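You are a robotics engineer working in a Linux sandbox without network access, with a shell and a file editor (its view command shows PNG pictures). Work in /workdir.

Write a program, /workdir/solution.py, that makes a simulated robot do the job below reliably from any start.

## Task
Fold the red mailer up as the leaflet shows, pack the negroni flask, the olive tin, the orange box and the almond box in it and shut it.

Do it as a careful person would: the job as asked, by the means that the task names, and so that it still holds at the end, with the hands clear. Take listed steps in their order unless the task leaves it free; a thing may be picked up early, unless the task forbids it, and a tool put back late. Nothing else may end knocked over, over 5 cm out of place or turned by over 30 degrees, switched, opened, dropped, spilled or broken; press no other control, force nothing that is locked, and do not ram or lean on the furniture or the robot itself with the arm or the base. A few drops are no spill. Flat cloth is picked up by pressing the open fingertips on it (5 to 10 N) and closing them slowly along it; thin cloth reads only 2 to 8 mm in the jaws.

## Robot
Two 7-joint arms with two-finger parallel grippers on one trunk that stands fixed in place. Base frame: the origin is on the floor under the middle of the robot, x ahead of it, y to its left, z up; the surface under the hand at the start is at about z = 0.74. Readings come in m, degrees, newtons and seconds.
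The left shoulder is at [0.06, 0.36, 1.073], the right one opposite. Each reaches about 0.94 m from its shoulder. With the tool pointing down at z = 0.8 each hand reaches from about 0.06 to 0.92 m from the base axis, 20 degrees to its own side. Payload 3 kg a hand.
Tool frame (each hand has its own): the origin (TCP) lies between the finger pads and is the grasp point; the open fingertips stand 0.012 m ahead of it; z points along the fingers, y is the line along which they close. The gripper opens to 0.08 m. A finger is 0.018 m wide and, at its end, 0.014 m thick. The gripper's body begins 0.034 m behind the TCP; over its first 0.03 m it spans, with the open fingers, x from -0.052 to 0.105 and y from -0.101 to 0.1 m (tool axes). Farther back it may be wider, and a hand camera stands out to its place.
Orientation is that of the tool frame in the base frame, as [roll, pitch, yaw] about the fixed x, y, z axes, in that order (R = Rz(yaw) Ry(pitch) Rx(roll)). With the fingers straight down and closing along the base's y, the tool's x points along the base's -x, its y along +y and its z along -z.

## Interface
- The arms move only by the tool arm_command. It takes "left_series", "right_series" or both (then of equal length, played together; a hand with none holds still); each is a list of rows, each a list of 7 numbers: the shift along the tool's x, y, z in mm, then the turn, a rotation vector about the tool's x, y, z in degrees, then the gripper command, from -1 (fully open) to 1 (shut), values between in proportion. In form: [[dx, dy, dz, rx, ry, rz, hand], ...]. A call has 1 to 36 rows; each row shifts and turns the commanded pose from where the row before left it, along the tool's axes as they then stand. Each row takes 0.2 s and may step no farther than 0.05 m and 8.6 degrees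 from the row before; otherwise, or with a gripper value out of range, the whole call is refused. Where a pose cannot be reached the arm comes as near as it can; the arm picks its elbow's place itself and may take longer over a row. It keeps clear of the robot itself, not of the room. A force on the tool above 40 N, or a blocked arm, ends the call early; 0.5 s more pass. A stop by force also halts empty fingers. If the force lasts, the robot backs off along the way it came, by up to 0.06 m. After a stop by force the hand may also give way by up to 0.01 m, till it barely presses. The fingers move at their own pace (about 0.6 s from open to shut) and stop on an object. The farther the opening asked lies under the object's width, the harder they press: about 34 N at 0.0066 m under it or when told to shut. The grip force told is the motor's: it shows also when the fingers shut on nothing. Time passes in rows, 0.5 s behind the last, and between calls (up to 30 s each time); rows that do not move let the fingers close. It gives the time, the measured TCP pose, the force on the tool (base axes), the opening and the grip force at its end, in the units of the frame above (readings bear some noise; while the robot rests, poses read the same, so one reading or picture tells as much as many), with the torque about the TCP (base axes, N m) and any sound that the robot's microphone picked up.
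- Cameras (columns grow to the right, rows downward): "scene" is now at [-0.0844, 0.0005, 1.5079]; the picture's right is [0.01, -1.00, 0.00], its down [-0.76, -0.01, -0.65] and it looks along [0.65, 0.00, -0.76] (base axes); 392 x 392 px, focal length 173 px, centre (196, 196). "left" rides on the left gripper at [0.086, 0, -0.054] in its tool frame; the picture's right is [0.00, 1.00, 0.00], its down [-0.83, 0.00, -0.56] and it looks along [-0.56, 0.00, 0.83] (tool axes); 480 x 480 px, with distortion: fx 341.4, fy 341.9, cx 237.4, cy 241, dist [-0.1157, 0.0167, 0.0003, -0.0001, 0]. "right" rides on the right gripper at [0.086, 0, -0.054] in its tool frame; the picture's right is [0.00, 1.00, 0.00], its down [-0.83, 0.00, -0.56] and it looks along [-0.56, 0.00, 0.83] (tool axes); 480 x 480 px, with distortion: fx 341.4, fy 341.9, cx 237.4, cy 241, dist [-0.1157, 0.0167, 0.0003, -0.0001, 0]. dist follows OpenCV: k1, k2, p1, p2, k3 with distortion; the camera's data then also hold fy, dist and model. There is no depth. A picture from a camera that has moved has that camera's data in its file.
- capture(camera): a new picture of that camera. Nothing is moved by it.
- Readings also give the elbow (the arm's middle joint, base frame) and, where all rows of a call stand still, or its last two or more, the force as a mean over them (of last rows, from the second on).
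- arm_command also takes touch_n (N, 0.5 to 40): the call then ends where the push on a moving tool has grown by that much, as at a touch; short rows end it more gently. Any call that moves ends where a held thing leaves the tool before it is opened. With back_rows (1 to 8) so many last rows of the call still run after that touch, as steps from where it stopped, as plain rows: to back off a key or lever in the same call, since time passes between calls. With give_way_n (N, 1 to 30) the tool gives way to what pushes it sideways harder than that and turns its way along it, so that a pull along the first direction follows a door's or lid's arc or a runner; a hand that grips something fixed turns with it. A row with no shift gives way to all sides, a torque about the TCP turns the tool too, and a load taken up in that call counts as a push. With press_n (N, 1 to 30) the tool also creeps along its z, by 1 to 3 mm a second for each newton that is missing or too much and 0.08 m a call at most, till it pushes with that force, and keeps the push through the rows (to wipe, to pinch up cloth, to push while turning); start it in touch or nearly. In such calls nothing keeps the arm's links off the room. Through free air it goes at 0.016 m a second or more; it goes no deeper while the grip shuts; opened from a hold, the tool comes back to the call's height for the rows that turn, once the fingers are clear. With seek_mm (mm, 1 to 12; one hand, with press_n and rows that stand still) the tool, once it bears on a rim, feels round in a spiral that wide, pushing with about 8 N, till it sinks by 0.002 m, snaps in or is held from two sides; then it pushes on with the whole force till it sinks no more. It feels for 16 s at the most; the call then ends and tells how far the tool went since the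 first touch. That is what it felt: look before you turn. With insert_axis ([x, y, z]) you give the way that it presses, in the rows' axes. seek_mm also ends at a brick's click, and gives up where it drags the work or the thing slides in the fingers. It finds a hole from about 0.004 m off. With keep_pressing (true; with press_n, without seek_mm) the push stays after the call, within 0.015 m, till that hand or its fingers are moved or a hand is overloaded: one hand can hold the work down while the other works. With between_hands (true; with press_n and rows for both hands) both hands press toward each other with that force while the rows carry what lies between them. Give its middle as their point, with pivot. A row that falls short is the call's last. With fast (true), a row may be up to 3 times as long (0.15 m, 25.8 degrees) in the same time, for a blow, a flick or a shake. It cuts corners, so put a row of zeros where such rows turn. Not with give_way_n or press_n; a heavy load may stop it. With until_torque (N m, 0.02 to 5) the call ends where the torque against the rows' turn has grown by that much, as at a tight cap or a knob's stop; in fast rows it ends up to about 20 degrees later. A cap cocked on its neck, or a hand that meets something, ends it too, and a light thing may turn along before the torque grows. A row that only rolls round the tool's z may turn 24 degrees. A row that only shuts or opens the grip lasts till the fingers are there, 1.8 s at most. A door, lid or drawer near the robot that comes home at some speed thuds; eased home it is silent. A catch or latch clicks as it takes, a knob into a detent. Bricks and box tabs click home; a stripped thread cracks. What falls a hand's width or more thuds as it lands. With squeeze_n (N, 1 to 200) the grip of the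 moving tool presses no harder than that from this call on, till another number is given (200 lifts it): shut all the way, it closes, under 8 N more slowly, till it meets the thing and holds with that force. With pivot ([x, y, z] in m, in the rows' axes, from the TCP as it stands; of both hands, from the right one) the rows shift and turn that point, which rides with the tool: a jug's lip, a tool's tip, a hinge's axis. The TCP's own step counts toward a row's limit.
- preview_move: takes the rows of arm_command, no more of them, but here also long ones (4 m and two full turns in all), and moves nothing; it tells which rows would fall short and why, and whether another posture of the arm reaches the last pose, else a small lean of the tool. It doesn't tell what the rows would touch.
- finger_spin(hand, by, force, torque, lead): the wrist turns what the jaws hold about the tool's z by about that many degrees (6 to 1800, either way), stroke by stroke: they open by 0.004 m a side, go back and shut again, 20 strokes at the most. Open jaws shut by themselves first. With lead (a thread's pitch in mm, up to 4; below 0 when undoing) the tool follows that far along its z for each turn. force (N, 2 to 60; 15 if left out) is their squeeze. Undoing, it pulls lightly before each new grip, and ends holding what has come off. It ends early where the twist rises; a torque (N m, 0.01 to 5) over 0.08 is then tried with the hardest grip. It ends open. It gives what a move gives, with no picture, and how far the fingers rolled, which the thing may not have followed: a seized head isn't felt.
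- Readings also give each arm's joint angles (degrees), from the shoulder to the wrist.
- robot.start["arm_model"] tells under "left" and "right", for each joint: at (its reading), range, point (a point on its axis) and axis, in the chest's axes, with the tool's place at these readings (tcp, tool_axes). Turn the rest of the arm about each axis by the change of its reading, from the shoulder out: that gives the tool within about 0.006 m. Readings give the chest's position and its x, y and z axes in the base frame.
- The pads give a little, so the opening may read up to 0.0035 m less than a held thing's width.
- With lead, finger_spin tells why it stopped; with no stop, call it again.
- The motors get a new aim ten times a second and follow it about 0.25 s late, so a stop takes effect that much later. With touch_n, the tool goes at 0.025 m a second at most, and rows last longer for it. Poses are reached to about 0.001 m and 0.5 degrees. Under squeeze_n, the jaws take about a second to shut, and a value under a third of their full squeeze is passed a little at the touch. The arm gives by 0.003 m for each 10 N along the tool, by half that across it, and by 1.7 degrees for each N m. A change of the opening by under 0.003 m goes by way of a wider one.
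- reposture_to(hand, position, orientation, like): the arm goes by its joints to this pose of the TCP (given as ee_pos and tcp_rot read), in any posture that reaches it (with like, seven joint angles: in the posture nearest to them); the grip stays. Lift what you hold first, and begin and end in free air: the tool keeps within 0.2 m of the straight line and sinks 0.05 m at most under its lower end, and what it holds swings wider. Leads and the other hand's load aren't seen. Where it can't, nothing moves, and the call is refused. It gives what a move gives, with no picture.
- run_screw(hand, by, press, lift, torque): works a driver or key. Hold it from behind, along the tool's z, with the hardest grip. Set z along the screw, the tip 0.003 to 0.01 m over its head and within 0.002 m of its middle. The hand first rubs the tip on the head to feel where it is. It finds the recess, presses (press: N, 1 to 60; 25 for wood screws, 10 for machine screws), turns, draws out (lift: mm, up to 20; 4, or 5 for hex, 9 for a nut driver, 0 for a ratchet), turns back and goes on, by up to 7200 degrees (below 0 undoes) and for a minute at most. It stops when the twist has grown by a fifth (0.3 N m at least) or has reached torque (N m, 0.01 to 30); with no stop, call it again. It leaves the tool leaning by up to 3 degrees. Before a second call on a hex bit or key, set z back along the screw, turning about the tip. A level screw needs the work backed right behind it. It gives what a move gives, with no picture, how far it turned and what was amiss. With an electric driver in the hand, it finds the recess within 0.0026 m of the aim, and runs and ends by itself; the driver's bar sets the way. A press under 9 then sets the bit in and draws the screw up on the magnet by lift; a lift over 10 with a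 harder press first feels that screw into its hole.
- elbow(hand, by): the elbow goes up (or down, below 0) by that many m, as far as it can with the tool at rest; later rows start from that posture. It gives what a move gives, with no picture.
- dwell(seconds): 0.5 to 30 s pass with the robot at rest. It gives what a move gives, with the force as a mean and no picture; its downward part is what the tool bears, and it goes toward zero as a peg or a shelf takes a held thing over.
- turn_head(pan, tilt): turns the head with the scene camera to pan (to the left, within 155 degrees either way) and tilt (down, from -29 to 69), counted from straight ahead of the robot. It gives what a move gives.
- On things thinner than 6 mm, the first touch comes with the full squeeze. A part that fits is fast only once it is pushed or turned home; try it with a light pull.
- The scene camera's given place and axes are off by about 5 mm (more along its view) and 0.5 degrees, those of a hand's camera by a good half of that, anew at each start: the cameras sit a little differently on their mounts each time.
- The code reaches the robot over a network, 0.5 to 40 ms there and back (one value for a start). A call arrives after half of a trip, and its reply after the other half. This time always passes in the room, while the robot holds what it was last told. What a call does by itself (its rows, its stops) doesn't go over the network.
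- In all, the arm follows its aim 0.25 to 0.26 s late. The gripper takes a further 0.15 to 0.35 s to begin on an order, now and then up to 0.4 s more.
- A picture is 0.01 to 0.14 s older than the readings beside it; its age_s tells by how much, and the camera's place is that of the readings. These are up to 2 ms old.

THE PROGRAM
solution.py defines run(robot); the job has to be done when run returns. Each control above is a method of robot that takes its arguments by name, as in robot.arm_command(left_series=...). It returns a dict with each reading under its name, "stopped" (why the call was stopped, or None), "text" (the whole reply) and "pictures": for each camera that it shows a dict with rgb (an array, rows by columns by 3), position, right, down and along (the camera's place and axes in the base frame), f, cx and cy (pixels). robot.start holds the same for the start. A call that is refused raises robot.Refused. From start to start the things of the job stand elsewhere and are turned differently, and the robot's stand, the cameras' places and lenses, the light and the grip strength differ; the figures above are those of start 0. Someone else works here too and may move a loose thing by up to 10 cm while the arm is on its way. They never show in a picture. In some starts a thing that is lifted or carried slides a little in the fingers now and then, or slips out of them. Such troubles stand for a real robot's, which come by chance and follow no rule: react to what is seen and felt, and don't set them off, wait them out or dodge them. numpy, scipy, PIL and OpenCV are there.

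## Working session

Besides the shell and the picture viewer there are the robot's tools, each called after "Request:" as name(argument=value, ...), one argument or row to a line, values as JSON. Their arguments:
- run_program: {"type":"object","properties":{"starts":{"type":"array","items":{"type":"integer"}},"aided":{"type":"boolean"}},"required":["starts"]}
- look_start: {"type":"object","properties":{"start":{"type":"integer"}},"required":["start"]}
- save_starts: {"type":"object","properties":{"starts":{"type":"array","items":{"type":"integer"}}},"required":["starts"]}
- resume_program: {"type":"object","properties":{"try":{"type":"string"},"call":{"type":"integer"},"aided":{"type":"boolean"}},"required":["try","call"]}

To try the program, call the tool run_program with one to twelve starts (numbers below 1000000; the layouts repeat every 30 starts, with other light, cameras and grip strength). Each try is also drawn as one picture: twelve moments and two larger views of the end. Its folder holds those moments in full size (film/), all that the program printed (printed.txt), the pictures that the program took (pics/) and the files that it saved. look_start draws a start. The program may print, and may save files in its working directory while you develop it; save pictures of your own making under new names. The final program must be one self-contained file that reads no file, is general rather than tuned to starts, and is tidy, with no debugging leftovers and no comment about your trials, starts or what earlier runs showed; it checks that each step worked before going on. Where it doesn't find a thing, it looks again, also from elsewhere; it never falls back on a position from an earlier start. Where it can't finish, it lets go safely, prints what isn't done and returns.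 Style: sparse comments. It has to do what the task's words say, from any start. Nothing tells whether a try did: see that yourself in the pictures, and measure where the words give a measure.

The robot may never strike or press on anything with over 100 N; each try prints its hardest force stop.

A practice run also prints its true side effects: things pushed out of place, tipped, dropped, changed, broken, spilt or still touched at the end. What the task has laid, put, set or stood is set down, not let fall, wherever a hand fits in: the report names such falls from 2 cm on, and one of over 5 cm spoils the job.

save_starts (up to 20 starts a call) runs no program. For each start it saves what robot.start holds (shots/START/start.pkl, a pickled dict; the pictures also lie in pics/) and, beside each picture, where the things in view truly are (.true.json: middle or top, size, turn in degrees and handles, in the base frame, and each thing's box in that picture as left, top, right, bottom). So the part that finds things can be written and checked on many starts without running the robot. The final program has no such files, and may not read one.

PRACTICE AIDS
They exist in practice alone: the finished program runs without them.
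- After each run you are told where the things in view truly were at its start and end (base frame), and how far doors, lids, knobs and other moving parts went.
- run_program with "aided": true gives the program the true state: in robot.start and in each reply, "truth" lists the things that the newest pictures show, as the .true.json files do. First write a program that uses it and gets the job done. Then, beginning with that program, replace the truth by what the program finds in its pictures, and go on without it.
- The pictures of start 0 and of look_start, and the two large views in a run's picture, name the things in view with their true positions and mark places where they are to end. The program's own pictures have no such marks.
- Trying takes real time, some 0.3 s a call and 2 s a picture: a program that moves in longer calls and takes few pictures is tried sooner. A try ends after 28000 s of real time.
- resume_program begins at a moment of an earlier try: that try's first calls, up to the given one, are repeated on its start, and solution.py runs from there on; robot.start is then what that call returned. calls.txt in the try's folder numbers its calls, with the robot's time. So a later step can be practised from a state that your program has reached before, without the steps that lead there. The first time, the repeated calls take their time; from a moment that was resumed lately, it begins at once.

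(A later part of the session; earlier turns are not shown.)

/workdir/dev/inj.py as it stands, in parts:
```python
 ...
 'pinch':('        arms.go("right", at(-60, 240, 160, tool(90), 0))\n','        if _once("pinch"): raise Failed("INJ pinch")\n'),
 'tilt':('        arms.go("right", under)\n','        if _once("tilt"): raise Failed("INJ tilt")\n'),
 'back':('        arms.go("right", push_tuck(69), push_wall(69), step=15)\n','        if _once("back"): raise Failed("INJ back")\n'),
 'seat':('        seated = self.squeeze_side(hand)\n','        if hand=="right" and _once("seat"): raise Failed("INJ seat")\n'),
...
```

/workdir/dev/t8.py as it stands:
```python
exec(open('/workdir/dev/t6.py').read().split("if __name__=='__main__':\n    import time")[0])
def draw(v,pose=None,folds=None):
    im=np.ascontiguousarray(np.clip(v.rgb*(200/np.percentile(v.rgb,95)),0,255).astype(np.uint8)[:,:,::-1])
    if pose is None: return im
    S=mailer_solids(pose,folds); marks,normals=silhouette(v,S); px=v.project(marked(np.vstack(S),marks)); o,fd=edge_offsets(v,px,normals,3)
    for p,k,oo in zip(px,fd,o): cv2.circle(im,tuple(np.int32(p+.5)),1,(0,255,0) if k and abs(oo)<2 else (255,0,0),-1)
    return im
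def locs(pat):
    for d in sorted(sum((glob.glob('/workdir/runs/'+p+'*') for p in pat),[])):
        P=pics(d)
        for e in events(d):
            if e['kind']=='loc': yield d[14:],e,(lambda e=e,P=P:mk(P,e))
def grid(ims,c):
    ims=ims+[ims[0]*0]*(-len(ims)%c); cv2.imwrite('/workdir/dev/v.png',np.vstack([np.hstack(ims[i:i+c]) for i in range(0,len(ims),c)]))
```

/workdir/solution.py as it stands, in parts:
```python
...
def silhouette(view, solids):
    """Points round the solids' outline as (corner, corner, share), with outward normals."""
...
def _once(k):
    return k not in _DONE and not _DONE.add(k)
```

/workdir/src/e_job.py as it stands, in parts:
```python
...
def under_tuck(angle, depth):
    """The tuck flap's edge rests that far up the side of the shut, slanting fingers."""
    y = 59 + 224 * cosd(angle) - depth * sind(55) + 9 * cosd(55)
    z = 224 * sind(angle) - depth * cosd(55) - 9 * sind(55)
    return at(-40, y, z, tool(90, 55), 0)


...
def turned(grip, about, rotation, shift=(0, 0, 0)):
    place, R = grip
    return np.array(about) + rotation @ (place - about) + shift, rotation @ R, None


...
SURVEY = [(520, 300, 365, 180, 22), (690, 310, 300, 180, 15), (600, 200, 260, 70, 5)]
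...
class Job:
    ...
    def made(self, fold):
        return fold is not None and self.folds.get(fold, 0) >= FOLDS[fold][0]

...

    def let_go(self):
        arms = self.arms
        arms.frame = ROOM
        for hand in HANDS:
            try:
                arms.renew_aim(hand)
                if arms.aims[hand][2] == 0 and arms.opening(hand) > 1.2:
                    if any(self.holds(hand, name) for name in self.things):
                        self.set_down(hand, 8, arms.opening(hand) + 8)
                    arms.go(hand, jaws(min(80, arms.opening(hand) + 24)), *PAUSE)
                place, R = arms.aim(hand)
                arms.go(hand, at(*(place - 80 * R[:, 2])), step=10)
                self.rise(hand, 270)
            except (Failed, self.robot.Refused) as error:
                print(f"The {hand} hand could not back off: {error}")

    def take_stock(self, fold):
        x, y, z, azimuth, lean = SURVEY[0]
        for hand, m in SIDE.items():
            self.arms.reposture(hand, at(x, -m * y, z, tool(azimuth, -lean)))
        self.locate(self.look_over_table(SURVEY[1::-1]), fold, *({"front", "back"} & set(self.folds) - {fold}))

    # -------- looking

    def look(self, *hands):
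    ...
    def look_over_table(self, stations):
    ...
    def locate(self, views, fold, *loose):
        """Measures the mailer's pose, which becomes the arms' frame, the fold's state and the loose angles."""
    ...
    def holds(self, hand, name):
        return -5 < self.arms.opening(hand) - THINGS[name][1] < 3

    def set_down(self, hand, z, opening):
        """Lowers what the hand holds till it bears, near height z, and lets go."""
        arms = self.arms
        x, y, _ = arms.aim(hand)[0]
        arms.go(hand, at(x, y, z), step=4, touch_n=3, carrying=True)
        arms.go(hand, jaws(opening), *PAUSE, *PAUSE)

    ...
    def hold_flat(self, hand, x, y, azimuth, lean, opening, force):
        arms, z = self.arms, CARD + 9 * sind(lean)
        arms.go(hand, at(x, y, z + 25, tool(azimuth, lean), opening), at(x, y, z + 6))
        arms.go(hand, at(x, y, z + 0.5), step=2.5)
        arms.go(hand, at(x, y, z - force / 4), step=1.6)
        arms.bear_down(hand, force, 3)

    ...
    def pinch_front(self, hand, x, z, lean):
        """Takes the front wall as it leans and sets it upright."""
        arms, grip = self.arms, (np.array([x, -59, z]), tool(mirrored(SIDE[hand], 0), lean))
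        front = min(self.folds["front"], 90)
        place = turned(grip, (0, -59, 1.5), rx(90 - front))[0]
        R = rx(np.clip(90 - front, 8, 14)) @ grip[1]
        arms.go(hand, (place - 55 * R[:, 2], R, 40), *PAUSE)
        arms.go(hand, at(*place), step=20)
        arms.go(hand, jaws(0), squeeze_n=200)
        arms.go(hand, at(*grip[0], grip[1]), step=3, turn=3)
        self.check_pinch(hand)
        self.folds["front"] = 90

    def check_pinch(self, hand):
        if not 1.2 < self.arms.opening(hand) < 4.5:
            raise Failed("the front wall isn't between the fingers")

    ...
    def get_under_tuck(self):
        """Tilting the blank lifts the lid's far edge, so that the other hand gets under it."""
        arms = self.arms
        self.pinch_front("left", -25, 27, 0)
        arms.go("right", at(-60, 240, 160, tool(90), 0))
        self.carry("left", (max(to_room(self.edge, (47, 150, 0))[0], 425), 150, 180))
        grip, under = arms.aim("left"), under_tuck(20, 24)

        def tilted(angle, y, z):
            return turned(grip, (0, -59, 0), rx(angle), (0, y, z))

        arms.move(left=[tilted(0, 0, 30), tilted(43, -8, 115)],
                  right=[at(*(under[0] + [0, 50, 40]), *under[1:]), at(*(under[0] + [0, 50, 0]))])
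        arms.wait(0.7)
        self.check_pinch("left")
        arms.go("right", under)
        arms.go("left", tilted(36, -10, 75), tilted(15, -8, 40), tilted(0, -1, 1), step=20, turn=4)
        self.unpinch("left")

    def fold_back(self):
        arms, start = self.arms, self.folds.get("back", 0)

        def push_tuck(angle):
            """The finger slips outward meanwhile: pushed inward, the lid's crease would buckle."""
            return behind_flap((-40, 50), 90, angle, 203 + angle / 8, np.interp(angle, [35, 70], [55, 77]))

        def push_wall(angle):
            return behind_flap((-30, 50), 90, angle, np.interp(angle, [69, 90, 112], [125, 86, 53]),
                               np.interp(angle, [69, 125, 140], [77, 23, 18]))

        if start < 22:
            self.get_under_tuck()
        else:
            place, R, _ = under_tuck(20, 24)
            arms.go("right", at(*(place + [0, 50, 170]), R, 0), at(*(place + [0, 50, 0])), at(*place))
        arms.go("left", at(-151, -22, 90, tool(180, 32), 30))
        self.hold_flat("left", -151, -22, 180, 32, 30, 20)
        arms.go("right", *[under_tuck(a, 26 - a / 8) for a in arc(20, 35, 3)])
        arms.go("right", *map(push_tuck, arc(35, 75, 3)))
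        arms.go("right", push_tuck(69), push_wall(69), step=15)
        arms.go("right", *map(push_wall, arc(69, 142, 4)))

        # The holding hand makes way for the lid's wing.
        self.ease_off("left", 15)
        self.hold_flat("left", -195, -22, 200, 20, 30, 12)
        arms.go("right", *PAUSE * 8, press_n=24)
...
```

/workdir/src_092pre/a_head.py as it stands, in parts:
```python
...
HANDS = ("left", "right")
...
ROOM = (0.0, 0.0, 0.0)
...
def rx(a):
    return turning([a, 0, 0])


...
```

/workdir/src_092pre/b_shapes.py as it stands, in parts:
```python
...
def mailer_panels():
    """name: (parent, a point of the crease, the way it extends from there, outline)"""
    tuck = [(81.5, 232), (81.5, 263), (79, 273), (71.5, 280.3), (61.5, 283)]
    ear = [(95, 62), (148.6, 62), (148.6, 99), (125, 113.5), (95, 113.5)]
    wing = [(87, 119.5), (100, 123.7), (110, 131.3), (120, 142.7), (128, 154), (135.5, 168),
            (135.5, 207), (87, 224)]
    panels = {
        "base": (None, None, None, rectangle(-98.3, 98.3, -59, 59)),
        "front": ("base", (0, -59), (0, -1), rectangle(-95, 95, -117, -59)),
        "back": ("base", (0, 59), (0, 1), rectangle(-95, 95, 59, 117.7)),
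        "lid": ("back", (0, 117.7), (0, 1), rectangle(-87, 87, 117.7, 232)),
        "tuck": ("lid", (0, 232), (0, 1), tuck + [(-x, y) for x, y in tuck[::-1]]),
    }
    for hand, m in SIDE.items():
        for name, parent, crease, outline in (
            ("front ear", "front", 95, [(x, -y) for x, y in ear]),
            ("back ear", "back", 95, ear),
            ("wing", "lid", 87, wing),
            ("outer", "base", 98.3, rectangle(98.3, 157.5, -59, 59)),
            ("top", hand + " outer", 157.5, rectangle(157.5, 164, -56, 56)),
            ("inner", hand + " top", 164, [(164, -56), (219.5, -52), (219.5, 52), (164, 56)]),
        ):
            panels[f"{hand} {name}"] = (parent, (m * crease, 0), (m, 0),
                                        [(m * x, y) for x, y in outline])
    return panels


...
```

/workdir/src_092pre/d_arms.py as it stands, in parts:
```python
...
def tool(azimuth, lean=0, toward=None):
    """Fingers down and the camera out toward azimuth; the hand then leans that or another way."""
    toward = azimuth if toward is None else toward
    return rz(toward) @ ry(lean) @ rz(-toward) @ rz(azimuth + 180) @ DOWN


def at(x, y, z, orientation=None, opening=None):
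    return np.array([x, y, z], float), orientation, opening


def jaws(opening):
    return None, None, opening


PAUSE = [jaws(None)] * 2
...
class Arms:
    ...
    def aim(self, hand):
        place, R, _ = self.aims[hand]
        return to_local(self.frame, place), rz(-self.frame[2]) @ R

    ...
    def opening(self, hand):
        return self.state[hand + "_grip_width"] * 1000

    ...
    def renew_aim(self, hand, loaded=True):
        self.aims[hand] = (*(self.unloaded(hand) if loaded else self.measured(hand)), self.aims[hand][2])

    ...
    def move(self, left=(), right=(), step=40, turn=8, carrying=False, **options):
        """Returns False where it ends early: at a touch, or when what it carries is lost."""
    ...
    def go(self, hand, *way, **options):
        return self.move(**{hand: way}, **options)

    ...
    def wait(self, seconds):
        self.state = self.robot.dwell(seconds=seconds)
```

```bash
cd /workdir && python3 - <<'E'
p='src/b_shapes.py'; s=open(p).read()
s=s.replace('''"base": (None, None, None, rectangle''','''"base": (None, (0, 59), (0, -1), rectangle''')
s=s.replace('''    for hand in HANDS:
        side = [''','''    folds["back"][1].append({"base": 18, "back": 18})  # tipped over onto the lid
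    for hand in HANDS:
        side = [''')
open(p,'w').write(s)
p='src/e_job.py'; s=open(p).read()
s=s.replace('''        front = min(self.folds["front"], 90)
        place = turned(grip, (0, -59, 1.5), rx(90 - front))[0]
        R = rx(np.clip(90 - front, 8, 14)) @ grip[1]
''','''        outward, tip = max(90 - self.folds["front"], 0), rx(-self.folds.pop("base", 0))
        place = turned(grip, (0, -59, 1.5), rx(outward))[0]
        place, R, _ = turned((place, rx(np.clip(outward, 8, 14)) @ grip[1]), (0, 59, 1.5), tip)
''')
s=s.replace('''        arms, start = self.arms, self.folds.get("back", 0)

        def push_tuck''','''        arms, flat = self.arms, self.folds.get("back", 0) < 22

        def push_tuck''')
s=s.replace('''        if start < 22:
            self.get_under_tuck()
        else:
            place, R, _ = under_tuck(20, 24)
            arms.go("right", at(*(place + [0, 50, 170]), R, 0), at(*(place + [0, 50, 0])), at(*place))
        arms.go("left", at(-151, -22, 90, tool(180, 32), 30))
        self.hold_flat("left", -151, -22, 180, 32, 30, 20)
''','''        if flat:
            self.get_under_tuck()
        arms.go("left", at(-151, -22, 90, tool(180, 32), 30))
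        self.hold_flat("left", -151, -22, 180, 32, 30, 20)
        self.folds.pop("base", 0)
        if not flat:
            place, R, _ = under_tuck(20, 24)
            arms.go("right", at(*(place + [0, 50, 170]), R, 0), at(*(place + [0, 50, 0])), at(*place))
''')
open(p,'w').write(s)
E
cat > dev/q.py <<'E'
exec(open('/workdir/dev/t8.py').read())
ims=[]
for d,e,V in locs(['094']):
    if e['fold']!='back': continue
    V=V(); j=Job.__new__(Job); j.mailer=e['pose']; j.folds=e['folds']; j.arms=type('A',(),{})()
    try: j.locate(V,e['fold'],*e['loose'])
    except Failed as x: print(x)
    print(d,np.round(e['pose']),np.round(j.mailer),{k:round(v) for k,v in j.folds.items()}); ims+=[draw(v,j.mailer,j.folds) for v in V]
grid(ims,4)
E
head -5 dev/vt.py; time python3 dev/q.py
```

```text
import sys,json,glob,time,numpy as np,cv2
src=''.join(open(f'/workdir/src/{f}.py').read() for f in ('a_head','b_shapes','c_vision')); exec(compile(src,'src','exec'))
np.set_printoptions(suppress=True,precision=1,linewidth=200)
PIV={'back wall':(0,88.4),'lid':(0,175),'tuck flap':(0,258.5),'front wall':(0,-88)}
for _n,_s in (('left',-1),('right',1)):Traceback (most recent call last):
  File "/workdir/dev/q.py", line 5, in <module>
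    V=V(); j=Job.__new__(Job); j.mailer=e['pose']; j.folds=e['folds']; j.arms=type('A',(),{})()
             ^^^
NameError: name 'Job' is not defined

real	0m1.012s
user	0m1.013s
sys	0m0.127s
```

View /workdir/dev/v.png

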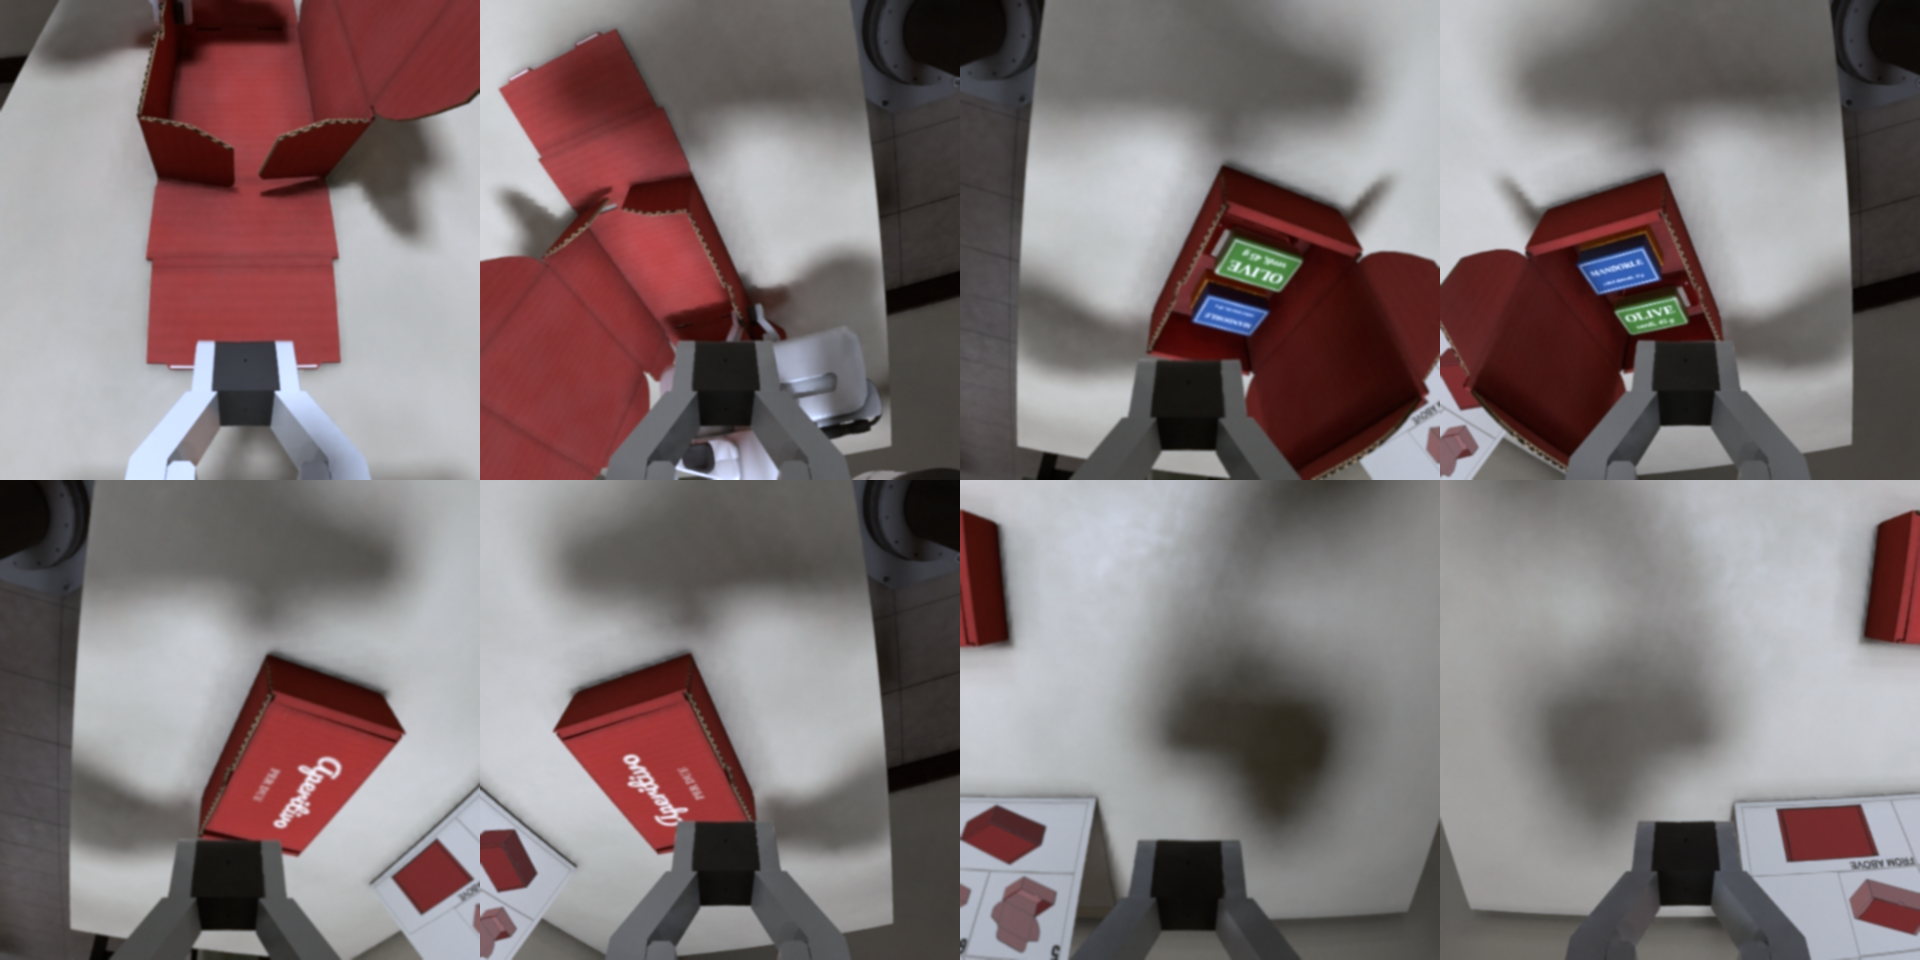

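```bash
cd /workdir && sed -i "s/for f in ('a_head','b_shapes','c_vision'))/for f in ('a_head','b_shapes','c_vision','d_arms','e_job'))/" dev/vt.py && python3 - <<'E'
p='src/e_job.py'; s=open(p).read()
old=s[s.index('    def let_go(self'):s.index('    def take_stock')]
new='''    def let_go(self):
        """Both hands back off at once, so that a springy panel can't shove the mailer about."""
        arms = self.arms

        def release(hand):
            arms.renew_aim(hand)
            if arms.aims[hand][2] == 0 and arms.opening(hand) > 1.2:
                if any(self.holds(hand, name) for name in self.things):
                    self.set_down(hand, 8, arms.opening(hand) + 8)
                arms.go(hand, jaws(min(80, arms.opening(hand) + 24)), *PAUSE)

        def back_off(*hands):
            aims = {hand: arms.aim(hand) for hand in hands}
            arms.move(**{hand: [at(*(place - 80 * R[:, 2]))] for hand, (place, R) in aims.items()}, step=10)

        arms.frame = ROOM
        for action, *arguments in ([(release, hand) for hand in HANDS] + [(back_off, *HANDS)]
                                   + [(self.rise, hand, 270) for hand in HANDS]):
            try:
                action(*arguments)
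            except (Failed, self.robot.Refused) as error:
                print(f"Trouble while letting go: {error}")

'''
s=s.replace(old,new)
s=s.replace('''        arms.move(left=[tilted(0, 0, 30), tilted(43, -8, 115)],
                  right=[at(*(under[0] + [0, 50, 40]), *under[1:]), at(*(under[0] + [0, 50, 0]))])
        arms.wait(0.7)
        self.check_pinch("left")
        arms.go("right", under)
        arms.go("left", tilted(36, -10, 75), tilted(15, -8, 40), tilted(0, -1, 1), step=20, turn=4)
''','''        try:
            arms.move(left=[tilted(0, 0, 30), tilted(43, -8, 115)],
                      right=[at(*(under[0] + [0, 50, 40]), *under[1:]), at(*(under[0] + [0, 50, 0]))])
            arms.wait(0.7)
            self.check_pinch("left")
            arms.go("right", under)
        finally:
            arms.go("left", tilted(36, -10, 75), tilted(15, -8, 40), tilted(0, -1, 1), step=20, turn=4)
''')
open(p,'w').write(s)
p='dev/inj.py'; s=open(p).read()
s=s.replace("""('        arms.go("right", under)\\n','        if _once("tilt")""","""('            arms.go("right", under)\\n','            if _once("tilt")""")
open(p,'w').write(s)
E
time python3 dev/q.py
```

```text
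094_start149 [ 426.  150. -180.] [ 468.  245. -191.] {'front': 101, 'left front ear': -29, 'right front ear': -30, 'base': 24, 'back': 23}Traceback (most recent call last):
  File "/workdir/dev/q.py", line 8, in <module>
    print(d,np.round(e['pose']),np.round(j.mailer),{k:round(v) for k,v in j.folds.items()}); ims+=[draw(v,j.mailer,j.folds) for v in V]
                                                                                                   ~~~~^^^^^^^^^^^^^^^^^^^^
  File "<string>", line 5, in draw
  File "src", line 278, in edge_offsets
  File "src", line 238, in sample
cv2.error: OpenCV(4.12.0) /io/opencv/modules/imgproc/src/imgwarp.cpp:1703: error: (-215:Assertion failed) !_map1.empty() in function 'remap'


real	0m57.938s
user	0m57.796s
sys	0m0.149s
```

```bash
cd /workdir && python3 - <<'E'
p='src/e_job.py'; s=open(p).read()
s=s.replace('''(self.rise, hand, 270)''','''(self.rise, hand, 330)''')
s=s.replace('''        self.locate(self.look_over_table(SURVEY[1::-1]), fold, *({"front", "back"} & set(self.folds) - {fold}))
''','''        views = self.look_over_table([SURVEY[0], (np.clip(self.mailer[0], 450, 620), 270, 340, 90, 8)])
        self.locate(views, fold, *(wall for wall in ("front", "back") if self.made(wall) and wall != fold))
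''')
open(p,'w').write(s)
p='dev/t8.py'; s=open(p).read()
s=s.replace("marks,normals=silhouette(v,S); px","marks,normals=silhouette(v,S)\n    if not len(marks): return im\n    px")
open(p,'w').write(s)
E
SCENE=0 dev/b && python3 dev/inj.py back seat ears tuck wing shut && python3 -c "exec(open('solution.py').read())"; cp solution.py dev/last_inj.py
```

```text
(no output)
```

Request:
run_program(
  starts=[149,156],
  aided=true,
)

```text
start 149: the program ran to its end; ended at 429 s after 225 calls; force stops 0; side effects: parcel right side is still touched; parcel right inner is still touched; parcel flap is still touched; picture: runs/095_start149/film.png
truly, at the start (base frame, m): red mailer middle [0.465, 0.074, 0.741], turned -83.0 degrees; negroni flask middle [0.449, 0.361, 0.749], turned -1.0 degrees; red mailer inside top [0.469, 0.074, 0.743], turned -83.0 degrees; olive tin middle [0.66, 0.369, 0.749], turned 124.0 degrees; orange box middle [0.75, -0.156, 0.749], turned 153.0 degrees; almond box middle [0.497, -0.37, 0.75], turned 150.0 degrees; red mailer left back ear middle [0.536, 0.205, 0.741], turned to 0.0 degrees (shut 90.0, open 0.0); red mailer left inner wall middle [0.44, 0.265, 0.741], turned to 0.0 degrees (shut 90.0, open 0.0); red mailer right inner wall middle [0.49, -0.118, 0.741], turned to 0.0 degrees (shut 90.0, open 0.0); red mailer left wall top middle [0.444, 0.233, 0.741], turned to 0.0 degrees (shut 90.0, open 0.0); red mailer left lid wing middle [0.626, 0.204, 0.741], turned to 0.0 degrees (shut 90.0, open 0.0); red mailer right wall top middle [0.486, -0.086, 0.741], turned to 0.0 degrees (shut 90.0, open 0.0); red mailer left outer wall middle [0.448, 0.201, 0.741], turned to -0.0 degrees (shut 90.0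, open 0.0); red mailer right back ear middle [0.567, -0.035, 0.741], turned to 0.0 degrees (shut 90.0, open 0.0); red mailer right outer wall middle [0.481, -0.053, 0.741], turned to -0.0 degrees (shut 90.0, open 0.0); red mailer right lid wing middle [0.654, -0.011, 0.741], turned to 0.0 degrees (shut 90.0, open 0.0)
truly, at the end (base frame, m): red mailer middle [0.499, -0.272, 1.028], turned 2.0 degrees; negroni flask middle [0.432, 0.455, 0.749], turned 0.0 degrees; red mailer inside top [0.499, -0.268, 1.029], turned 2.0 degrees; olive tin middle [0.546, 0.455, 0.749], turned -179.0 degrees; orange box middle [0.419, -0.455, 0.749], turned 180.0 degrees; almond box middle [0.542, -0.456, 0.75], turned -180.0 degrees; red mailer right outer wall middle [0.587, -0.264, 1.082], turned to 88.9 degrees (shut 90.0, open 0.0); red mailer right inner wall middle [0.572, -0.264, 1.08], turned to 77.5 degrees (shut 90.0, open 0.0); red mailer right wall top middle [0.576, -0.26, 1.11], turned to 87.3 degrees (shut 90.0, open 0.0); red mailer right front ear middle [0.583, -0.299, 1.087], turned to 89.4 degrees (shut 90.0, open 0.0); red mailer front wall middle [0.492, -0.328, 1.065], turned to 85.7 degrees (shut 90.0, open 0.0); red mailer back wall middle [0.491, -0.209, 1.047], turned to 88.9 degrees (shut 90.0, open 0.0); red mailer lid middle [0.468, -0.191, 1.129], turned to -4.5 degrees (shut 90.0, open 0.0); red mailer tuck flap middle [0.446, -0.17, 1.207], turned to -1.1 degrees (shut 90.0, open 0.0); red mailer left front ear middle [0.377, -0.343, 1.033], turned to -21.5 degrees (shut 90.0, open 0.0); red mailer left outer wall middle [0.376, -0.277, 0.995], turned to 0.8 degrees (shut 90.0, open 0.0)
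truly, parts that move: red mailer left back ear turns from 90 (shut) to 0 (open) degrees: 0 at the start, -39.4 to 0.7 on the way, -13.5 at the end; red mailer left inner wall turns from 90 (shut) to 0 (open) degrees: 0 at the start, 0 to 0.9 on the way, 0.6 at the end; red mailer right inner wall turns from 90 (shut) to 0 (open) degrees: 0 at the start, 0 to 77.5 on the way, 77.5 at the end; red mailer left wall top turns from 90 (shut) to 0 (open) degrees: 0 at the start, -0.2 to 1.9 on the way, 0.8 at the end; red mailer left lid wing turns from 90 (shut) to 0 (open) degrees: 0 at the start, -6.2 to 1.6 on the way, 1.5 at the end; red mailer right wall top turns from 90 (shut) to 0 (open) degrees: 0 at the start, 0 to 97.9 on the way, 87.3 at the end; red mailer left outer wall turns from 90 (shut) to 0 (open) degrees: -0 at the start, -1.9 to 2.5 on the way, 0.8 at the end; red mailer right back ear turns from 90 (shut) to 0 (open) degrees: 0 at the start, -39.4 to 143.5 on the way, 89.5 at the end
Looking again, since INJ back.
Looking again, since INJ seat.
FAILED fold the right side the mailer doesn't look as it should

start 156: the program ran to its end; ended at 416 s after 223 calls; force stops 0; side effects: parcel right side is still touched; parcel right inner is still touched; parcel flap is still touched; picture: runs/095_start156/film.png
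truly, at the start (base frame, m): red mailer middle [0.598, -0.064, 0.741], turned -114.0 degrees; negroni flask middle [0.692, 0.31, 0.749], turned 144.0 degrees; red mailer inside top [0.602, -0.065, 0.743], turned -114.0 degrees; olive tin middle [0.812, 0.279, 0.749], turned -68.0 degrees; orange box middle [0.808, -0.352, 0.749], turned 170.0 degrees; almond box middle [0.588, -0.369, 0.75], turned 154.0 degrees; red mailer right inner wall middle [0.519, -0.24, 0.741], turned to 0.0 degrees (shut 90.0, open 0.0); red mailer right wall top middle [0.532, -0.21, 0.741], turned to 0.0 degrees (shut 90.0, open 0.0); red mailer right back ear middle [0.628, -0.21, 0.741], turned to 0.0 degrees (shut 90.0, open 0.0); red mailer right outer wall middle [0.546, -0.18, 0.741], turned to -0.0 degrees (shut 90.0, open 0.0); red mailer right lid wing middle [0.715, -0.235, 0.741], turned to 0.0 degrees (shut 90.0, open 0.0); red mailer right front ear middle [0.469, -0.138, 0.741], turned to -0.0 degrees (shut 90.0, open 0.0); red mailer back wall middle [0.679, -0.1, 0.741], turned to -0.0 degrees (shut 90.0, open 0.0); red mailer lid middle [0.758, -0.135, 0.741], turned to -0.0 degrees (shut 90.0, open 0.0); red mailer front wall middle [0.518, -0.028, 0.741], turned to 0.0 degrees (shut 90.0, open 0.0); red mailer left front ear middle [0.568, 0.082, 0.741], turned to -0.0 degrees (shut 90.0, open 0.0)
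truly, at the end (base frame, m): red mailer middle [0.518, -0.274, 1.027], turned 3.0 degrees; negroni flask middle [0.553, 0.455, 0.749], turned 179.0 degrees; red mailer inside top [0.517, -0.27, 1.027], turned 3.0 degrees; olive tin middle [0.683, 0.455, 0.749], turned 0.0 degrees; orange box middle [0.676, -0.454, 0.749], turned 179.0 degrees; almond box middle [0.557, -0.455, 0.75], turned -180.0 degrees; red mailer right outer wall middle [0.605, -0.265, 1.082], turned to 88.9 degrees (shut 90.0, open 0.0); red mailer right inner wall middle [0.59, -0.265, 1.079], turned to 75.1 degrees (shut 90.0, open 0.0); red mailer right wall top middle [0.594, -0.26, 1.109], turned to 88.9 degrees (shut 90.0, open 0.0); red mailer right front ear middle [0.601, -0.299, 1.087], turned to 89.4 degrees (shut 90.0, open 0.0); red mailer front wall middle [0.509, -0.329, 1.065], turned to 85.9 degrees (shut 90.0, open 0.0); red mailer back wall middle [0.51, -0.21, 1.044], turned to 88.7 degrees (shut 90.0, open 0.0); red mailer lid middle [0.486, -0.191, 1.126], turned to -2.7 degrees (shut 90.0, open 0.0); red mailer tuck flap middle [0.463, -0.171, 1.203], turned to -0.3 degrees (shut 90.0, open 0.0); red mailer left front ear middle [0.396, -0.345, 1.032], turned to -25.2 degrees (shut 90.0, open 0.0); red mailer left outer wall middle [0.395, -0.279, 0.991], turned to -0.7 degrees (shut 90.0, open 0.0)
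truly, parts that move: red mailer right inner wall turns from 90 (shut) to 0 (open) degrees: 0 at the start, 0 to 75.1 on the way, 75.1 at the end; red mailer right wall top turns from 90 (shut) to 0 (open) degrees: 0 at the start, 0 to 98.5 on the way, 88.9 at the end; red mailer right back ear turns from 90 (shut) to 0 (open) degrees: 0 at the start, -38.3 to 141.8 on the way, 89.5 at the end; red mailer right outer wall turns from 90 (shut) to 0 (open) degrees: -0 at the start, -0.8 to 90.5 on the way, 88.9 at the end; red mailer right lid wing turns from 90 (shut) to 0 (open) degrees: 0 at the start, 0 to 0.1 on the way, 0.1 at the end; red mailer right front ear turns from 90 (shut) to 0 (open) degrees: -0 at the start, -60.3 to 148.9 on the way, 89.4 at the end; red mailer back wall turns from 90 (shut) to 0 (open) degrees: -0 at the start, -0.2 to 151.9 on the way, 88.7 at the end; red mailer lid turns from 90 (shut) to 0 (open) degrees: -0 at the start, -3.7 to 12.6 on the way, -2.7 at the end
Trouble while letting go: the left hand fell short of its aim
Looking again, since INJ back.
Looking again, since INJ seat.
FAILED fold the right side the mailer doesn't look as it should
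```

```bash
cd /workdir && grep -E "LOC|==" runs/095_start156/trace.txt | sed -n 5,14p; grep -B1 -A12 "LET GO" runs/095_start156/trace.txt | cut -c1-150 | head -16; python3 - <<'E'
p='src/e_job.py'; s=open(p).read()
s=s.replace('''            if arms.aims[hand][2] == 0 and arms.opening(hand) > 1.2:
                if any(self.holds(hand, name) for name in self.things):
                    self.set_down(hand, 8, arms.opening(hand) + 8)
                arms.go(hand, jaws(min(80, arms.opening(hand) + 24)), *PAUSE)
''','''            if arms.aims[hand][2] == 0 and any(self.holds(hand, name) for name in self.things):
                self.set_down(hand, 8, arms.opening(hand) + 8)
            if arms.opening(hand) > 1.2:
                arms.go(hand, jaws(min(80, arms.opening(hand) + 32)), *PAUSE, *PAUSE)
''')
open(p,'w').write(s)
E
SCENE=0 dev/b && python3 dev/inj.py seat ears tuck wing shut && python3 -c "exec(open('solution.py').read())"
```

```text
 LOC 110 front [71, 71, 90] n=2 err[0. -0.9]+0.1 f=89 lfe=-30 rfe=-32
== STEP 4 fold the back wall call 110 real 229s robot 168s
== LET GO Failed('INJ back')
 LOC 143 back [51, 26, 23, 93] n=2 err[0.4 5.8]+0.6 f=90 b=24 lbe=0 rbe=0
 LOC 167 back [47, 48, 89, 32] n=2 err[0.1 -0.5]-0.6 f=95 b=87 lbe=-12 rbe=-17
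== STEP 5 fold the right side call 167 real 416s robot 273s
 LOC 178 None [86] n=2 err[-0. -1.5]+0.7 b=84
 LOC 192 right ears [64, 79, 68, 80] n=2 err[0.5 -1.1]+0.2 b=80 rfe=84 rbe=81
== LET GO Failed('INJ seat')
 LOC 220 right outer [10, 11, 11, 11, 7, 8, 5] n=35 err[264.7 -79.4]+92.2 f=90 b=80 rfe=84 rbe=81 ro=0 rt=0 ri=0
131 fold_back:1183 L[-153 -22 7]F[5 -3 19]w30 R[-41 108 198]F[1 1 -1]w0 box[-1 -6 5]-0t1 lwt=3 
== LET GO Failed('INJ back')
133 let_go:795 L[715 175 60]F[-1 1 0]w30 R[568 -35 215]F[1 0 0]w0 box[548 181 25]+177t25 bw=25 lfe=-25 lwt=0 l=-0 left hand out of reach, approached a
134 rise:881<let_go:795 L[713 175 176]F[0 -1 1]w30 box[548 181 25]+177t25 left hand out of reach, approached as far as the arm can: row 4 (row 4: the 
135 rise:881<let_go:795 R[568 -34 329]F[1 0 0]w0 box[548 181 25]+177t25 
136 take_stock:802 L[520 299 365]F[0 -1 0]w30 box[548 181 25]+177t25 
137 take_stock:802 R[520 -300 365]F[0 0 0]w0 box[548 181 25]+177t25 
138 look_over_table:821 L[520 300 366]F[0 0 -1]w0 R[519 -299 364]F[1 0 -1]w0 box[548 181 25]+177t25 
141 look_over_table:821 L[527 270 340]F[0 1 0]w0 R[526 -270 341]F[0 0 0]w0 box[548 181 25]+177t25 
 LOC 143 back [51, 26, 23, 93] n=2 err[0.4 5.8]+0.6 f=90 b=24 lbe=0 rbe=0
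144 fold_back:1176 L[-151 -24 90]F[-1 0 0]w30 box[0 6 25]+1t25 
145 hold_flat:1070<fold_back:1177 L[-150 -20 14]F[0 1 1]w30 box[1 1 1]-0t1 
146 hold_flat:1071<fold_back:1177 L[-152 -22 8]F[1 0 1]w30 box[1 1 1]-0t0 
147 hold_flat:1072<fold_back:1177 L[-152 -22 8]F[2 0 10]w30 box[1 1 1]-0t0 
--
208 close_side:1293 L[-122 81 128]F[0 -1 0]w0 box[0 -1 0]+0t0 
```

Request:
run_program(
  starts=[149,158],
  aided=true,
)

```text
start 149: the program ran to its end; ended at 603 s after 336 calls; force stops 1, the hardest at 45 N; side effects: none; picture: runs/096_start149/film.png
truly, at the start (base frame, m): red mailer middle [0.465, 0.074, 0.741], turned -83.0 degrees; negroni flask middle [0.449, 0.361, 0.749], turned -1.0 degrees; red mailer inside top [0.469, 0.074, 0.743], turned -83.0 degrees; olive tin middle [0.66, 0.369, 0.749], turned 124.0 degrees; orange box middle [0.75, -0.156, 0.749], turned 153.0 degrees; almond box middle [0.497, -0.37, 0.75], turned 150.0 degrees; red mailer left back ear middle [0.536, 0.205, 0.741], turned to 0.0 degrees (shut 90.0, open 0.0); red mailer left inner wall middle [0.44, 0.265, 0.741], turned to 0.0 degrees (shut 90.0, open 0.0); red mailer right inner wall middle [0.49, -0.118, 0.741], turned to 0.0 degrees (shut 90.0, open 0.0); red mailer left wall top middle [0.444, 0.233, 0.741], turned to 0.0 degrees (shut 90.0, open 0.0); red mailer left lid wing middle [0.626, 0.204, 0.741], turned to 0.0 degrees (shut 90.0, open 0.0); red mailer right wall top middle [0.486, -0.086, 0.741], turned to 0.0 degrees (shut 90.0, open 0.0); red mailer left outer wall middle [0.448, 0.201, 0.741], turned to -0.0 degrees (shut 90.0, open 0.0); red mailer right back ear middle [0.567, -0.035, 0.741], turned to 0.0 degrees (shut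 90.0, open 0.0); red mailer right outer wall middle [0.481, -0.053, 0.741], turned to -0.0 degrees (shut 90.0, open 0.0); red mailer right lid wing middle [0.654, -0.011, 0.741], turned to 0.0 degrees (shut 90.0, open 0.0)
truly, at the end (base frame, m): red mailer middle [0.577, 0.011, 0.741], turned -89.0 degrees; negroni flask middle [0.431, 0.455, 0.749], turned 0.0 degrees; red mailer inside top [0.581, 0.011, 0.743], turned -89.0 degrees; olive tin middle [0.547, 0.456, 0.749], turned 180.0 degrees; orange box middle [0.42, -0.454, 0.749], turned -179.0 degrees; almond box middle [0.541, -0.452, 0.75], turned 179.0 degrees; red mailer tuck flap middle [0.684, 0.012, 0.935], turned to 0.6 degrees (shut 90.0, open 0.0); red mailer right lid wing middle [0.666, -0.097, 0.856], turned to 0.1 degrees (shut 90.0, open 0.0); red mailer left lid wing middle [0.663, 0.121, 0.855], turned to -1.1 degrees (shut 90.0, open 0.0); red mailer lid middle [0.664, 0.012, 0.854], turned to 0.0 degrees (shut 90.0, open 0.0); red mailer right inner wall middle [0.579, -0.111, 0.808], turned to 91.8 degrees (shut 90.0, open 0.0); red mailer right wall top middle [0.579, -0.131, 0.787], turned to 1.0 degrees (shut 90.0, open 0.0); red mailer right front ear middle [0.54, -0.09, 0.774], turned to 78.6 degrees (shut 90.0, open 0.0); red mailer right back ear middle [0.62, -0.091, 0.775], turned to 74.6 degrees (shut 90.0, open 0.0); red mailer right outer wall middle [0.579, -0.108, 0.763], turned to 46.2 degrees (shut 90.0, open 0.0); red mailer front wall middle [0.513, 0.009, 0.77], turned to 80.0 degrees (shut 90.0, open 0.0)
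truly, parts that move: red mailer left back ear turns from 90 (shut) to 0 (open) degrees: 0 at the start, -31.6 to 0.2 on the way, -8.4 at the end; red mailer left inner wall turns from 90 (shut) to 0 (open) degrees: 0 at the start, 0 to 1 on the way, 0.7 at the end; red mailer right inner wall turns from 90 (shut) to 0 (open) degrees: 0 at the start, 0 to 152.7 on the way, 91.8 at the end; red mailer left wall top turns from 90 (shut) to 0 (open) degrees: 0 at the start, -0.1 to 1.8 on the way, 0.8 at the end; red mailer left lid wing turns from 90 (shut) to 0 (open) degrees: 0 at the start, -1.2 to 2.9 on the way, -1.1 at the end; red mailer right wall top turns from 90 (shut) to 0 (open) degrees: 0 at the start, -40.8 to 98 on the way, 1 at the end; red mailer left outer wall turns from 90 (shut) to 0 (open) degrees: -0 at the start, -1.6 to 2.5 on the way, 0.6 at the end; red mailer right back ear turns from 90 (shut) to 0 (open) degrees: 0 at the start, -31.6 to 142.6 on the way, 74.6 at the end
Looking again, since INJ seat.
Looking again, since stopped in row 3 (right hand): the force on the tool passed its limit at 45 N (the readings are from after the stop); the commanded pose is now the measured one.
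FAILED fold the right side the tabs don't click into their slots

start 158: the program ran to its end; ended at 628 s after 355 calls; force stops 1, the hardest at 41 N; side effects: none; picture: runs/096_start158/film.png
truly, at the start (base frame, m): red mailer middle [0.597, -0.049, 0.741], turned -116.0 degrees; negroni flask middle [0.632, 0.28, 0.749], turned 123.0 degrees; red mailer inside top [0.6, -0.051, 0.743], turned -116.0 degrees; olive tin middle [0.889, 0.238, 0.749], turned -144.0 degrees; orange box middle [0.804, -0.325, 0.749], turned 145.0 degrees; almond box middle [0.596, -0.473, 0.75], turned 112.0 degrees; red mailer left inner wall middle [0.683, 0.124, 0.741], turned to 0.0 degrees (shut 90.0, open 0.0); red mailer left wall top middle [0.669, 0.095, 0.741], turned to 0.0 degrees (shut 90.0, open 0.0); red mailer left front ear middle [0.573, 0.098, 0.741], turned to -0.0 degrees (shut 90.0, open 0.0); red mailer left outer wall middle [0.654, 0.066, 0.741], turned to -0.0 degrees (shut 90.0, open 0.0); red mailer right back ear middle [0.621, -0.196, 0.741], turned to 0.0 degrees (shut 90.0, open 0.0); red mailer right inner wall middle [0.511, -0.222, 0.741], turned to 0.0 degrees (shut 90.0, open 0.0); red mailer right lid wing middle [0.707, -0.225, 0.741], turned to 0.0 degrees (shut 90.0, open 0.0); red mailer right wall top middle [0.525, -0.193, 0.741], turned to 0.0 degrees (shut 90.0, open 0.0); red mailer right outer wall middle [0.54, -0.164, 0.741], turned to -0.0 degrees (shut 90.0, open 0.0); red mailer left back ear middle [0.729, 0.021, 0.741], turned to 0.0 degrees (shut 90.0, open 0.0)
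truly, at the end (base frame, m): red mailer middle [0.595, 0.002, 0.741], turned -88.0 degrees; negroni flask middle [0.505, 0.46, 0.749], turned 174.0 degrees; red mailer inside top [0.599, 0.002, 0.743], turned -88.0 degrees; olive tin middle [0.625, 0.455, 0.749], turned -180.0 degrees; orange box middle [0.703, -0.454, 0.749], turned -180.0 degrees; almond box middle [0.596, -0.473, 0.75], turned 112.0 degrees; red mailer tuck flap middle [0.669, 0.004, 0.941], turned to 0.6 degrees (shut 90.0, open 0.0); red mailer left lid wing middle [0.659, 0.113, 0.859], turned to 1.5 degrees (shut 90.0, open 0.0); red mailer right lid wing middle [0.668, -0.104, 0.859], turned to 0.1 degrees (shut 90.0, open 0.0); red mailer lid middle [0.664, 0.004, 0.858], turned to 1.4 degrees (shut 90.0, open 0.0); red mailer right inner wall middle [0.599, -0.107, 0.811], turned to 28.3 degrees (shut 90.0, open 0.0); red mailer right wall top middle [0.6, -0.132, 0.79], turned to 64.7 degrees (shut 90.0, open 0.0); red mailer right front ear middle [0.562, -0.098, 0.772], turned to 81.7 degrees (shut 90.0, open 0.0); red mailer right back ear middle [0.635, -0.095, 0.772], turned to 82.4 degrees (shut 90.0, open 0.0); red mailer left back ear middle [0.657, 0.125, 0.769], turned to -9.5 degrees (shut 90.0, open 0.0); red mailer right outer wall middle [0.599, -0.115, 0.764], turned to 50.7 degrees (shut 90.0, open 0.0)
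truly, parts that move: red mailer left inner wall turns from 90 (shut) to 0 (open) degrees: 0 at the start, 0 to 1.4 on the way, 1.1 at the end; red mailer left wall top turns from 90 (shut) to 0 (open) degrees: 0 at the start, -0.3 to 1.9 on the way, 1.2 at the end; red mailer left front ear turns from 90 (shut) to 0 (open) degrees: -0 at the start, -59.5 to 0.1 on the way, -25.3 at the end; red mailer left outer wall turns from 90 (shut) to 0 (open) degrees: -0 at the start, -2.7 to 2.6 on the way, 0.5 at the end; red mailer right back ear turns from 90 (shut) to 0 (open) degrees: 0 at the start, -30.2 to 144.1 on the way, 82.4 at the end; red mailer right inner wall turns from 90 (shut) to 0 (open) degrees: 0 at the start, -9 to 152 on the way, 28.3 at the end; red mailer right lid wing turns from 90 (shut) to 0 (open) degrees: 0 at the start, 0 to 0.1 on the way, 0.1 at the end; red mailer right wall top turns from 90 (shut) to 0 (open) degrees: 0 at the start, -40 to 108.9 on the way, 64.7 at the end
Looking again, since INJ seat.
Looking again, since the tabs don't click into their slots.
FAILED fold the right side stopped in row 3 (right hand): the force on the tool passed its limit at 41 N (the readings are from after the stop); the commanded pose is now the measured one
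```

```bash
cd /workdir && for r in 149 158; do sed -n '/INJ seat/,$p' runs/096_start$r/trace.txt | grep -v -E "take_stock|look_over|rise:|carry|pinch_front" | cut -c1-170 | head -24; echo; done
```

```text
== LET GO Failed('INJ seat')
191 release:785 R[575 -100 20]F[0 0 0]w57 box[581 -17 0]-90t0 bw=86 riw=36 row=72 rwt=69 
192 let_go:795 L[662 178 169]F[1 0 0]w0 R[575 -100 101]F[0 0 0]w57 box[580 3 0]-89t0 rbe=83 rfe=82 riw=31 row=50 rwt=53 
 LOC 202 right outer [68, 68, 65, 67, 85, 86, 68] n=2 err[0.6 -1.8]+0.0 f=88 b=87 rfe=82 rbe=82 ro=50 rt=41 ri=61
207 take_hold:1209 R[271 -156 240]F[0 0 0]w0 box[1 1 1]+0t0 
211 take_hold:1214 L[-65 -59 28]F[0 -1 6]w3 box[0 0 1]+0t0 
212 take_hold:1215 L[-65 -59 28]F[2 0 9]w3 R[136 -99 214]F[1 0 0]w0 box[1 0 1]+0t0 
 LOC 213 None [87] n=2 err[0.3 -1.6]-0.4 b=81
214 fold_side:1337 L[-66 -60 28]F[2 0 10]w3 R[110 -5 102]F[0 1 1]w80 box[0 -1 1]-0t0 
215 fold_side:1338 L[-66 -60 28]F[1 0 9]w3 R[93 -4 60]F[5 -2 10]w66 box[-1 -1 0]-0t0 row=62 
216 close_side:1282 L[-66 -60 28]F[0 -1 8]w3 R[78 -3 64]F[4 -7 33]w50 box[-1 -1 0]-0t0 rfe=89 riw=25 row=85 rwt=42 
217 close_side:1285 L[-66 -60 28]F[0 3 -1]w3 R[78 -3 64]F[5 -8 34]w50 box[-1 -1 1]-0t0 
218 close_side:1286 L[-66 -61 28]F[0 1 0]w40 R[78 -3 64]F[4 -6 34]w50 box[-2 -1 1]+1t0 fw=87 
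219 close_side:1288 L[-120 136 125]F[0 0 -1]w0 R[78 -2 63]F[5 -6 34]w50 box[-2 0 1]+1t0 
220 close_side:1290 L[-122 75 128]F[0 1 0]w0 R[78 -2 63]F[5 -7 34]w50 box[-2 0 1]+1t0 bw=90 
221 close_side:1291 R[80 -1 62]F[1 0 4]w44 box[-5 0 0]+1t0 STOP stopped in row 3 (right hand): the force on the tool passed its limit at 45 N (the reading
== LET GO Failed('stopped in row 3 (right hand): the force on the tool passed its limit at 45 N (the readings are from after the stop); the commanded pose is now the meas
223 release:785 R[580 -92 62]F[0 -1 0]w76 box[581 -7 0]-89t0 rfe=86 row=67 
224 let_go:795 L[654 179 170]F[0 1 0]w0 R[579 -100 141]F[0 0 1]w76 box[580 -4 0]-88t0 fw=84 rfe=82 row=50 
 LOC 234 right outer [67, 68, 64, 66, 83, 88, 69] n=2 err[0.5 -1.1]+0.3 f=88 b=87 rfe=82 rbe=82 ro=50 rt=16 ri=57
239 take_hold:1209 R[262 -159 239]F[-1 -1 1]w0 box[0 1 2]+0t1 
243 take_hold:1214 L[-65 -59 26]F[1 -3 8]w2 box[1 1 1]-0t0 
244 take_hold:1215 L[-65 -59 26]F[2 -1 7]w2 R[135 -99 214]F[0 0 0]w0 box[1 1 1]-0t0 
 LOC 245 None [90] n=2 err[0.5 -1.2]-0.4 b=81

== LET GO Failed('INJ seat')
207 release:785 R[588 -97 21]F[0 -1 0]w57 box[596 -22 0]-90t0 riw=44 row=84 rwt=79 
208 let_go:795 L[679 180 171]F[0 0 0]w0 R[588 -96 101]F[0 0 1]w57 box[601 6 0]-91t0 bw=82 rbe=81 rfe=82 riw=39 row=51 rwt=46 
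 LOC 218 right outer [71, 68, 73, 69, 76, 79, 71] n=2 err[0.5 0.8]+0.3 f=88 b=84 rfe=82 rbe=81 ro=48 rt=29 ri=60
223 take_hold:1209 L[-65 -58 29]F[1 0 4]w2 R[279 -167 240]F[1 -1 0]w0 box[-1 2 1]+0t0 
227 take_hold:1214 L[-64 -57 29]F[-1 -2 18]w2 box[-1 2 1]+0t0 
228 take_hold:1215 L[-64 -57 29]F[1 -2 17]w2 R[136 -98 213]F[-1 0 0]w0 box[-1 2 1]+0t0 
 LOC 229 None [70] n=2 err[1.2 -0.5]+0.2 b=82
230 fold_side:1337 L[-62 -60 29]F[-1 -2 14]w2 R[111 -5 102]F[0 0 -1]w80 box[1 0 1]+0t0 
231 fold_side:1338 L[-62 -60 29]F[1 -1 13]w2 R[88 -5 55]F[0 0 0]w66 box[2 0 1]+0t0 bw=78 row=70 
232 close_side:1282 L[-61 -60 29]F[1 0 14]w2 R[79 -4 49]F[2 -1 1]w50 box[2 1 1]+0t0 rfe=89 riw=32 row=88 rwt=40 
233 close_side:1285 L[-62 -60 29]F[2 0 6]w2 box[1 1 1]+0t0 
234 close_side:1286 L[-62 -60 29]F[0 0 0]w40 box[-36 3 0]-1t0 fw=84 rfe=82 riw=35 row=53 rwt=45 
235 close_side:1288 L[-123 136 122]F[-1 0 3]w0 box[-29 2 0]-3t0 row=56 
236 close_side:1290 L[-122 74 126]F[0 0 0]w0 box[-24 -8 1]+0t0 bw=90 row=62 
237 close_side:1291 L[-123 75 128]F[-3 0 4]w0 R[91 -3 32]F[6 -6 23]w41 box[-27 -6 1]+0t0 riw=86 row=52 rwt=21 
238 close_side:1292 L[-122 82 128]F[0 0 0]w0 R[91 -4 23]F[1 -1 6]w33 box[-25 -7 20]+0t12 low=-0 rfe=85 riw=142 row=61 rwt=-32 
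239 squeeze_side:1307 R[96 -5 24]F[-1 0 3]w32 box[-20 -8 21]+0t12 riw=149 rwt=-40 
240 squeeze_side:1310 R[96 -4 21]F[0 1 3]w35 box[-16 -9 0]+1t0 bw=86 rfe=81 riw=110 row=51 rwt=6 
241 squeeze_side:1307 R[96 -5 22]F[0 0 0]w31 box[-17 -10 3]+1t1 riw=149 row=54 rwt=-38 
242 squeeze_side:1310 R[95 -5 21]F[0 -1 0]w34 box[-22 -11 1]+1t0 riw=120 row=47 rwt=-2 
243 squeeze_side:1307 R[96 -4 22]F[0 0 0]w31 box[-20 -10 2]+1t0 riw=148 row=50 rwt=-35 
244 squeeze_side:1310 R[96 -4 20]F[0 0 0]w34 box[-22 -10 1]+1t0 riw=122 row=46 rwt=-4 
245 squeeze_side:1307 R[96 -4 21]F[0 -1 0]w31 box[-20 -9 1]+1t0 llw=3 riw=146 row=49 rwt=-33 
```

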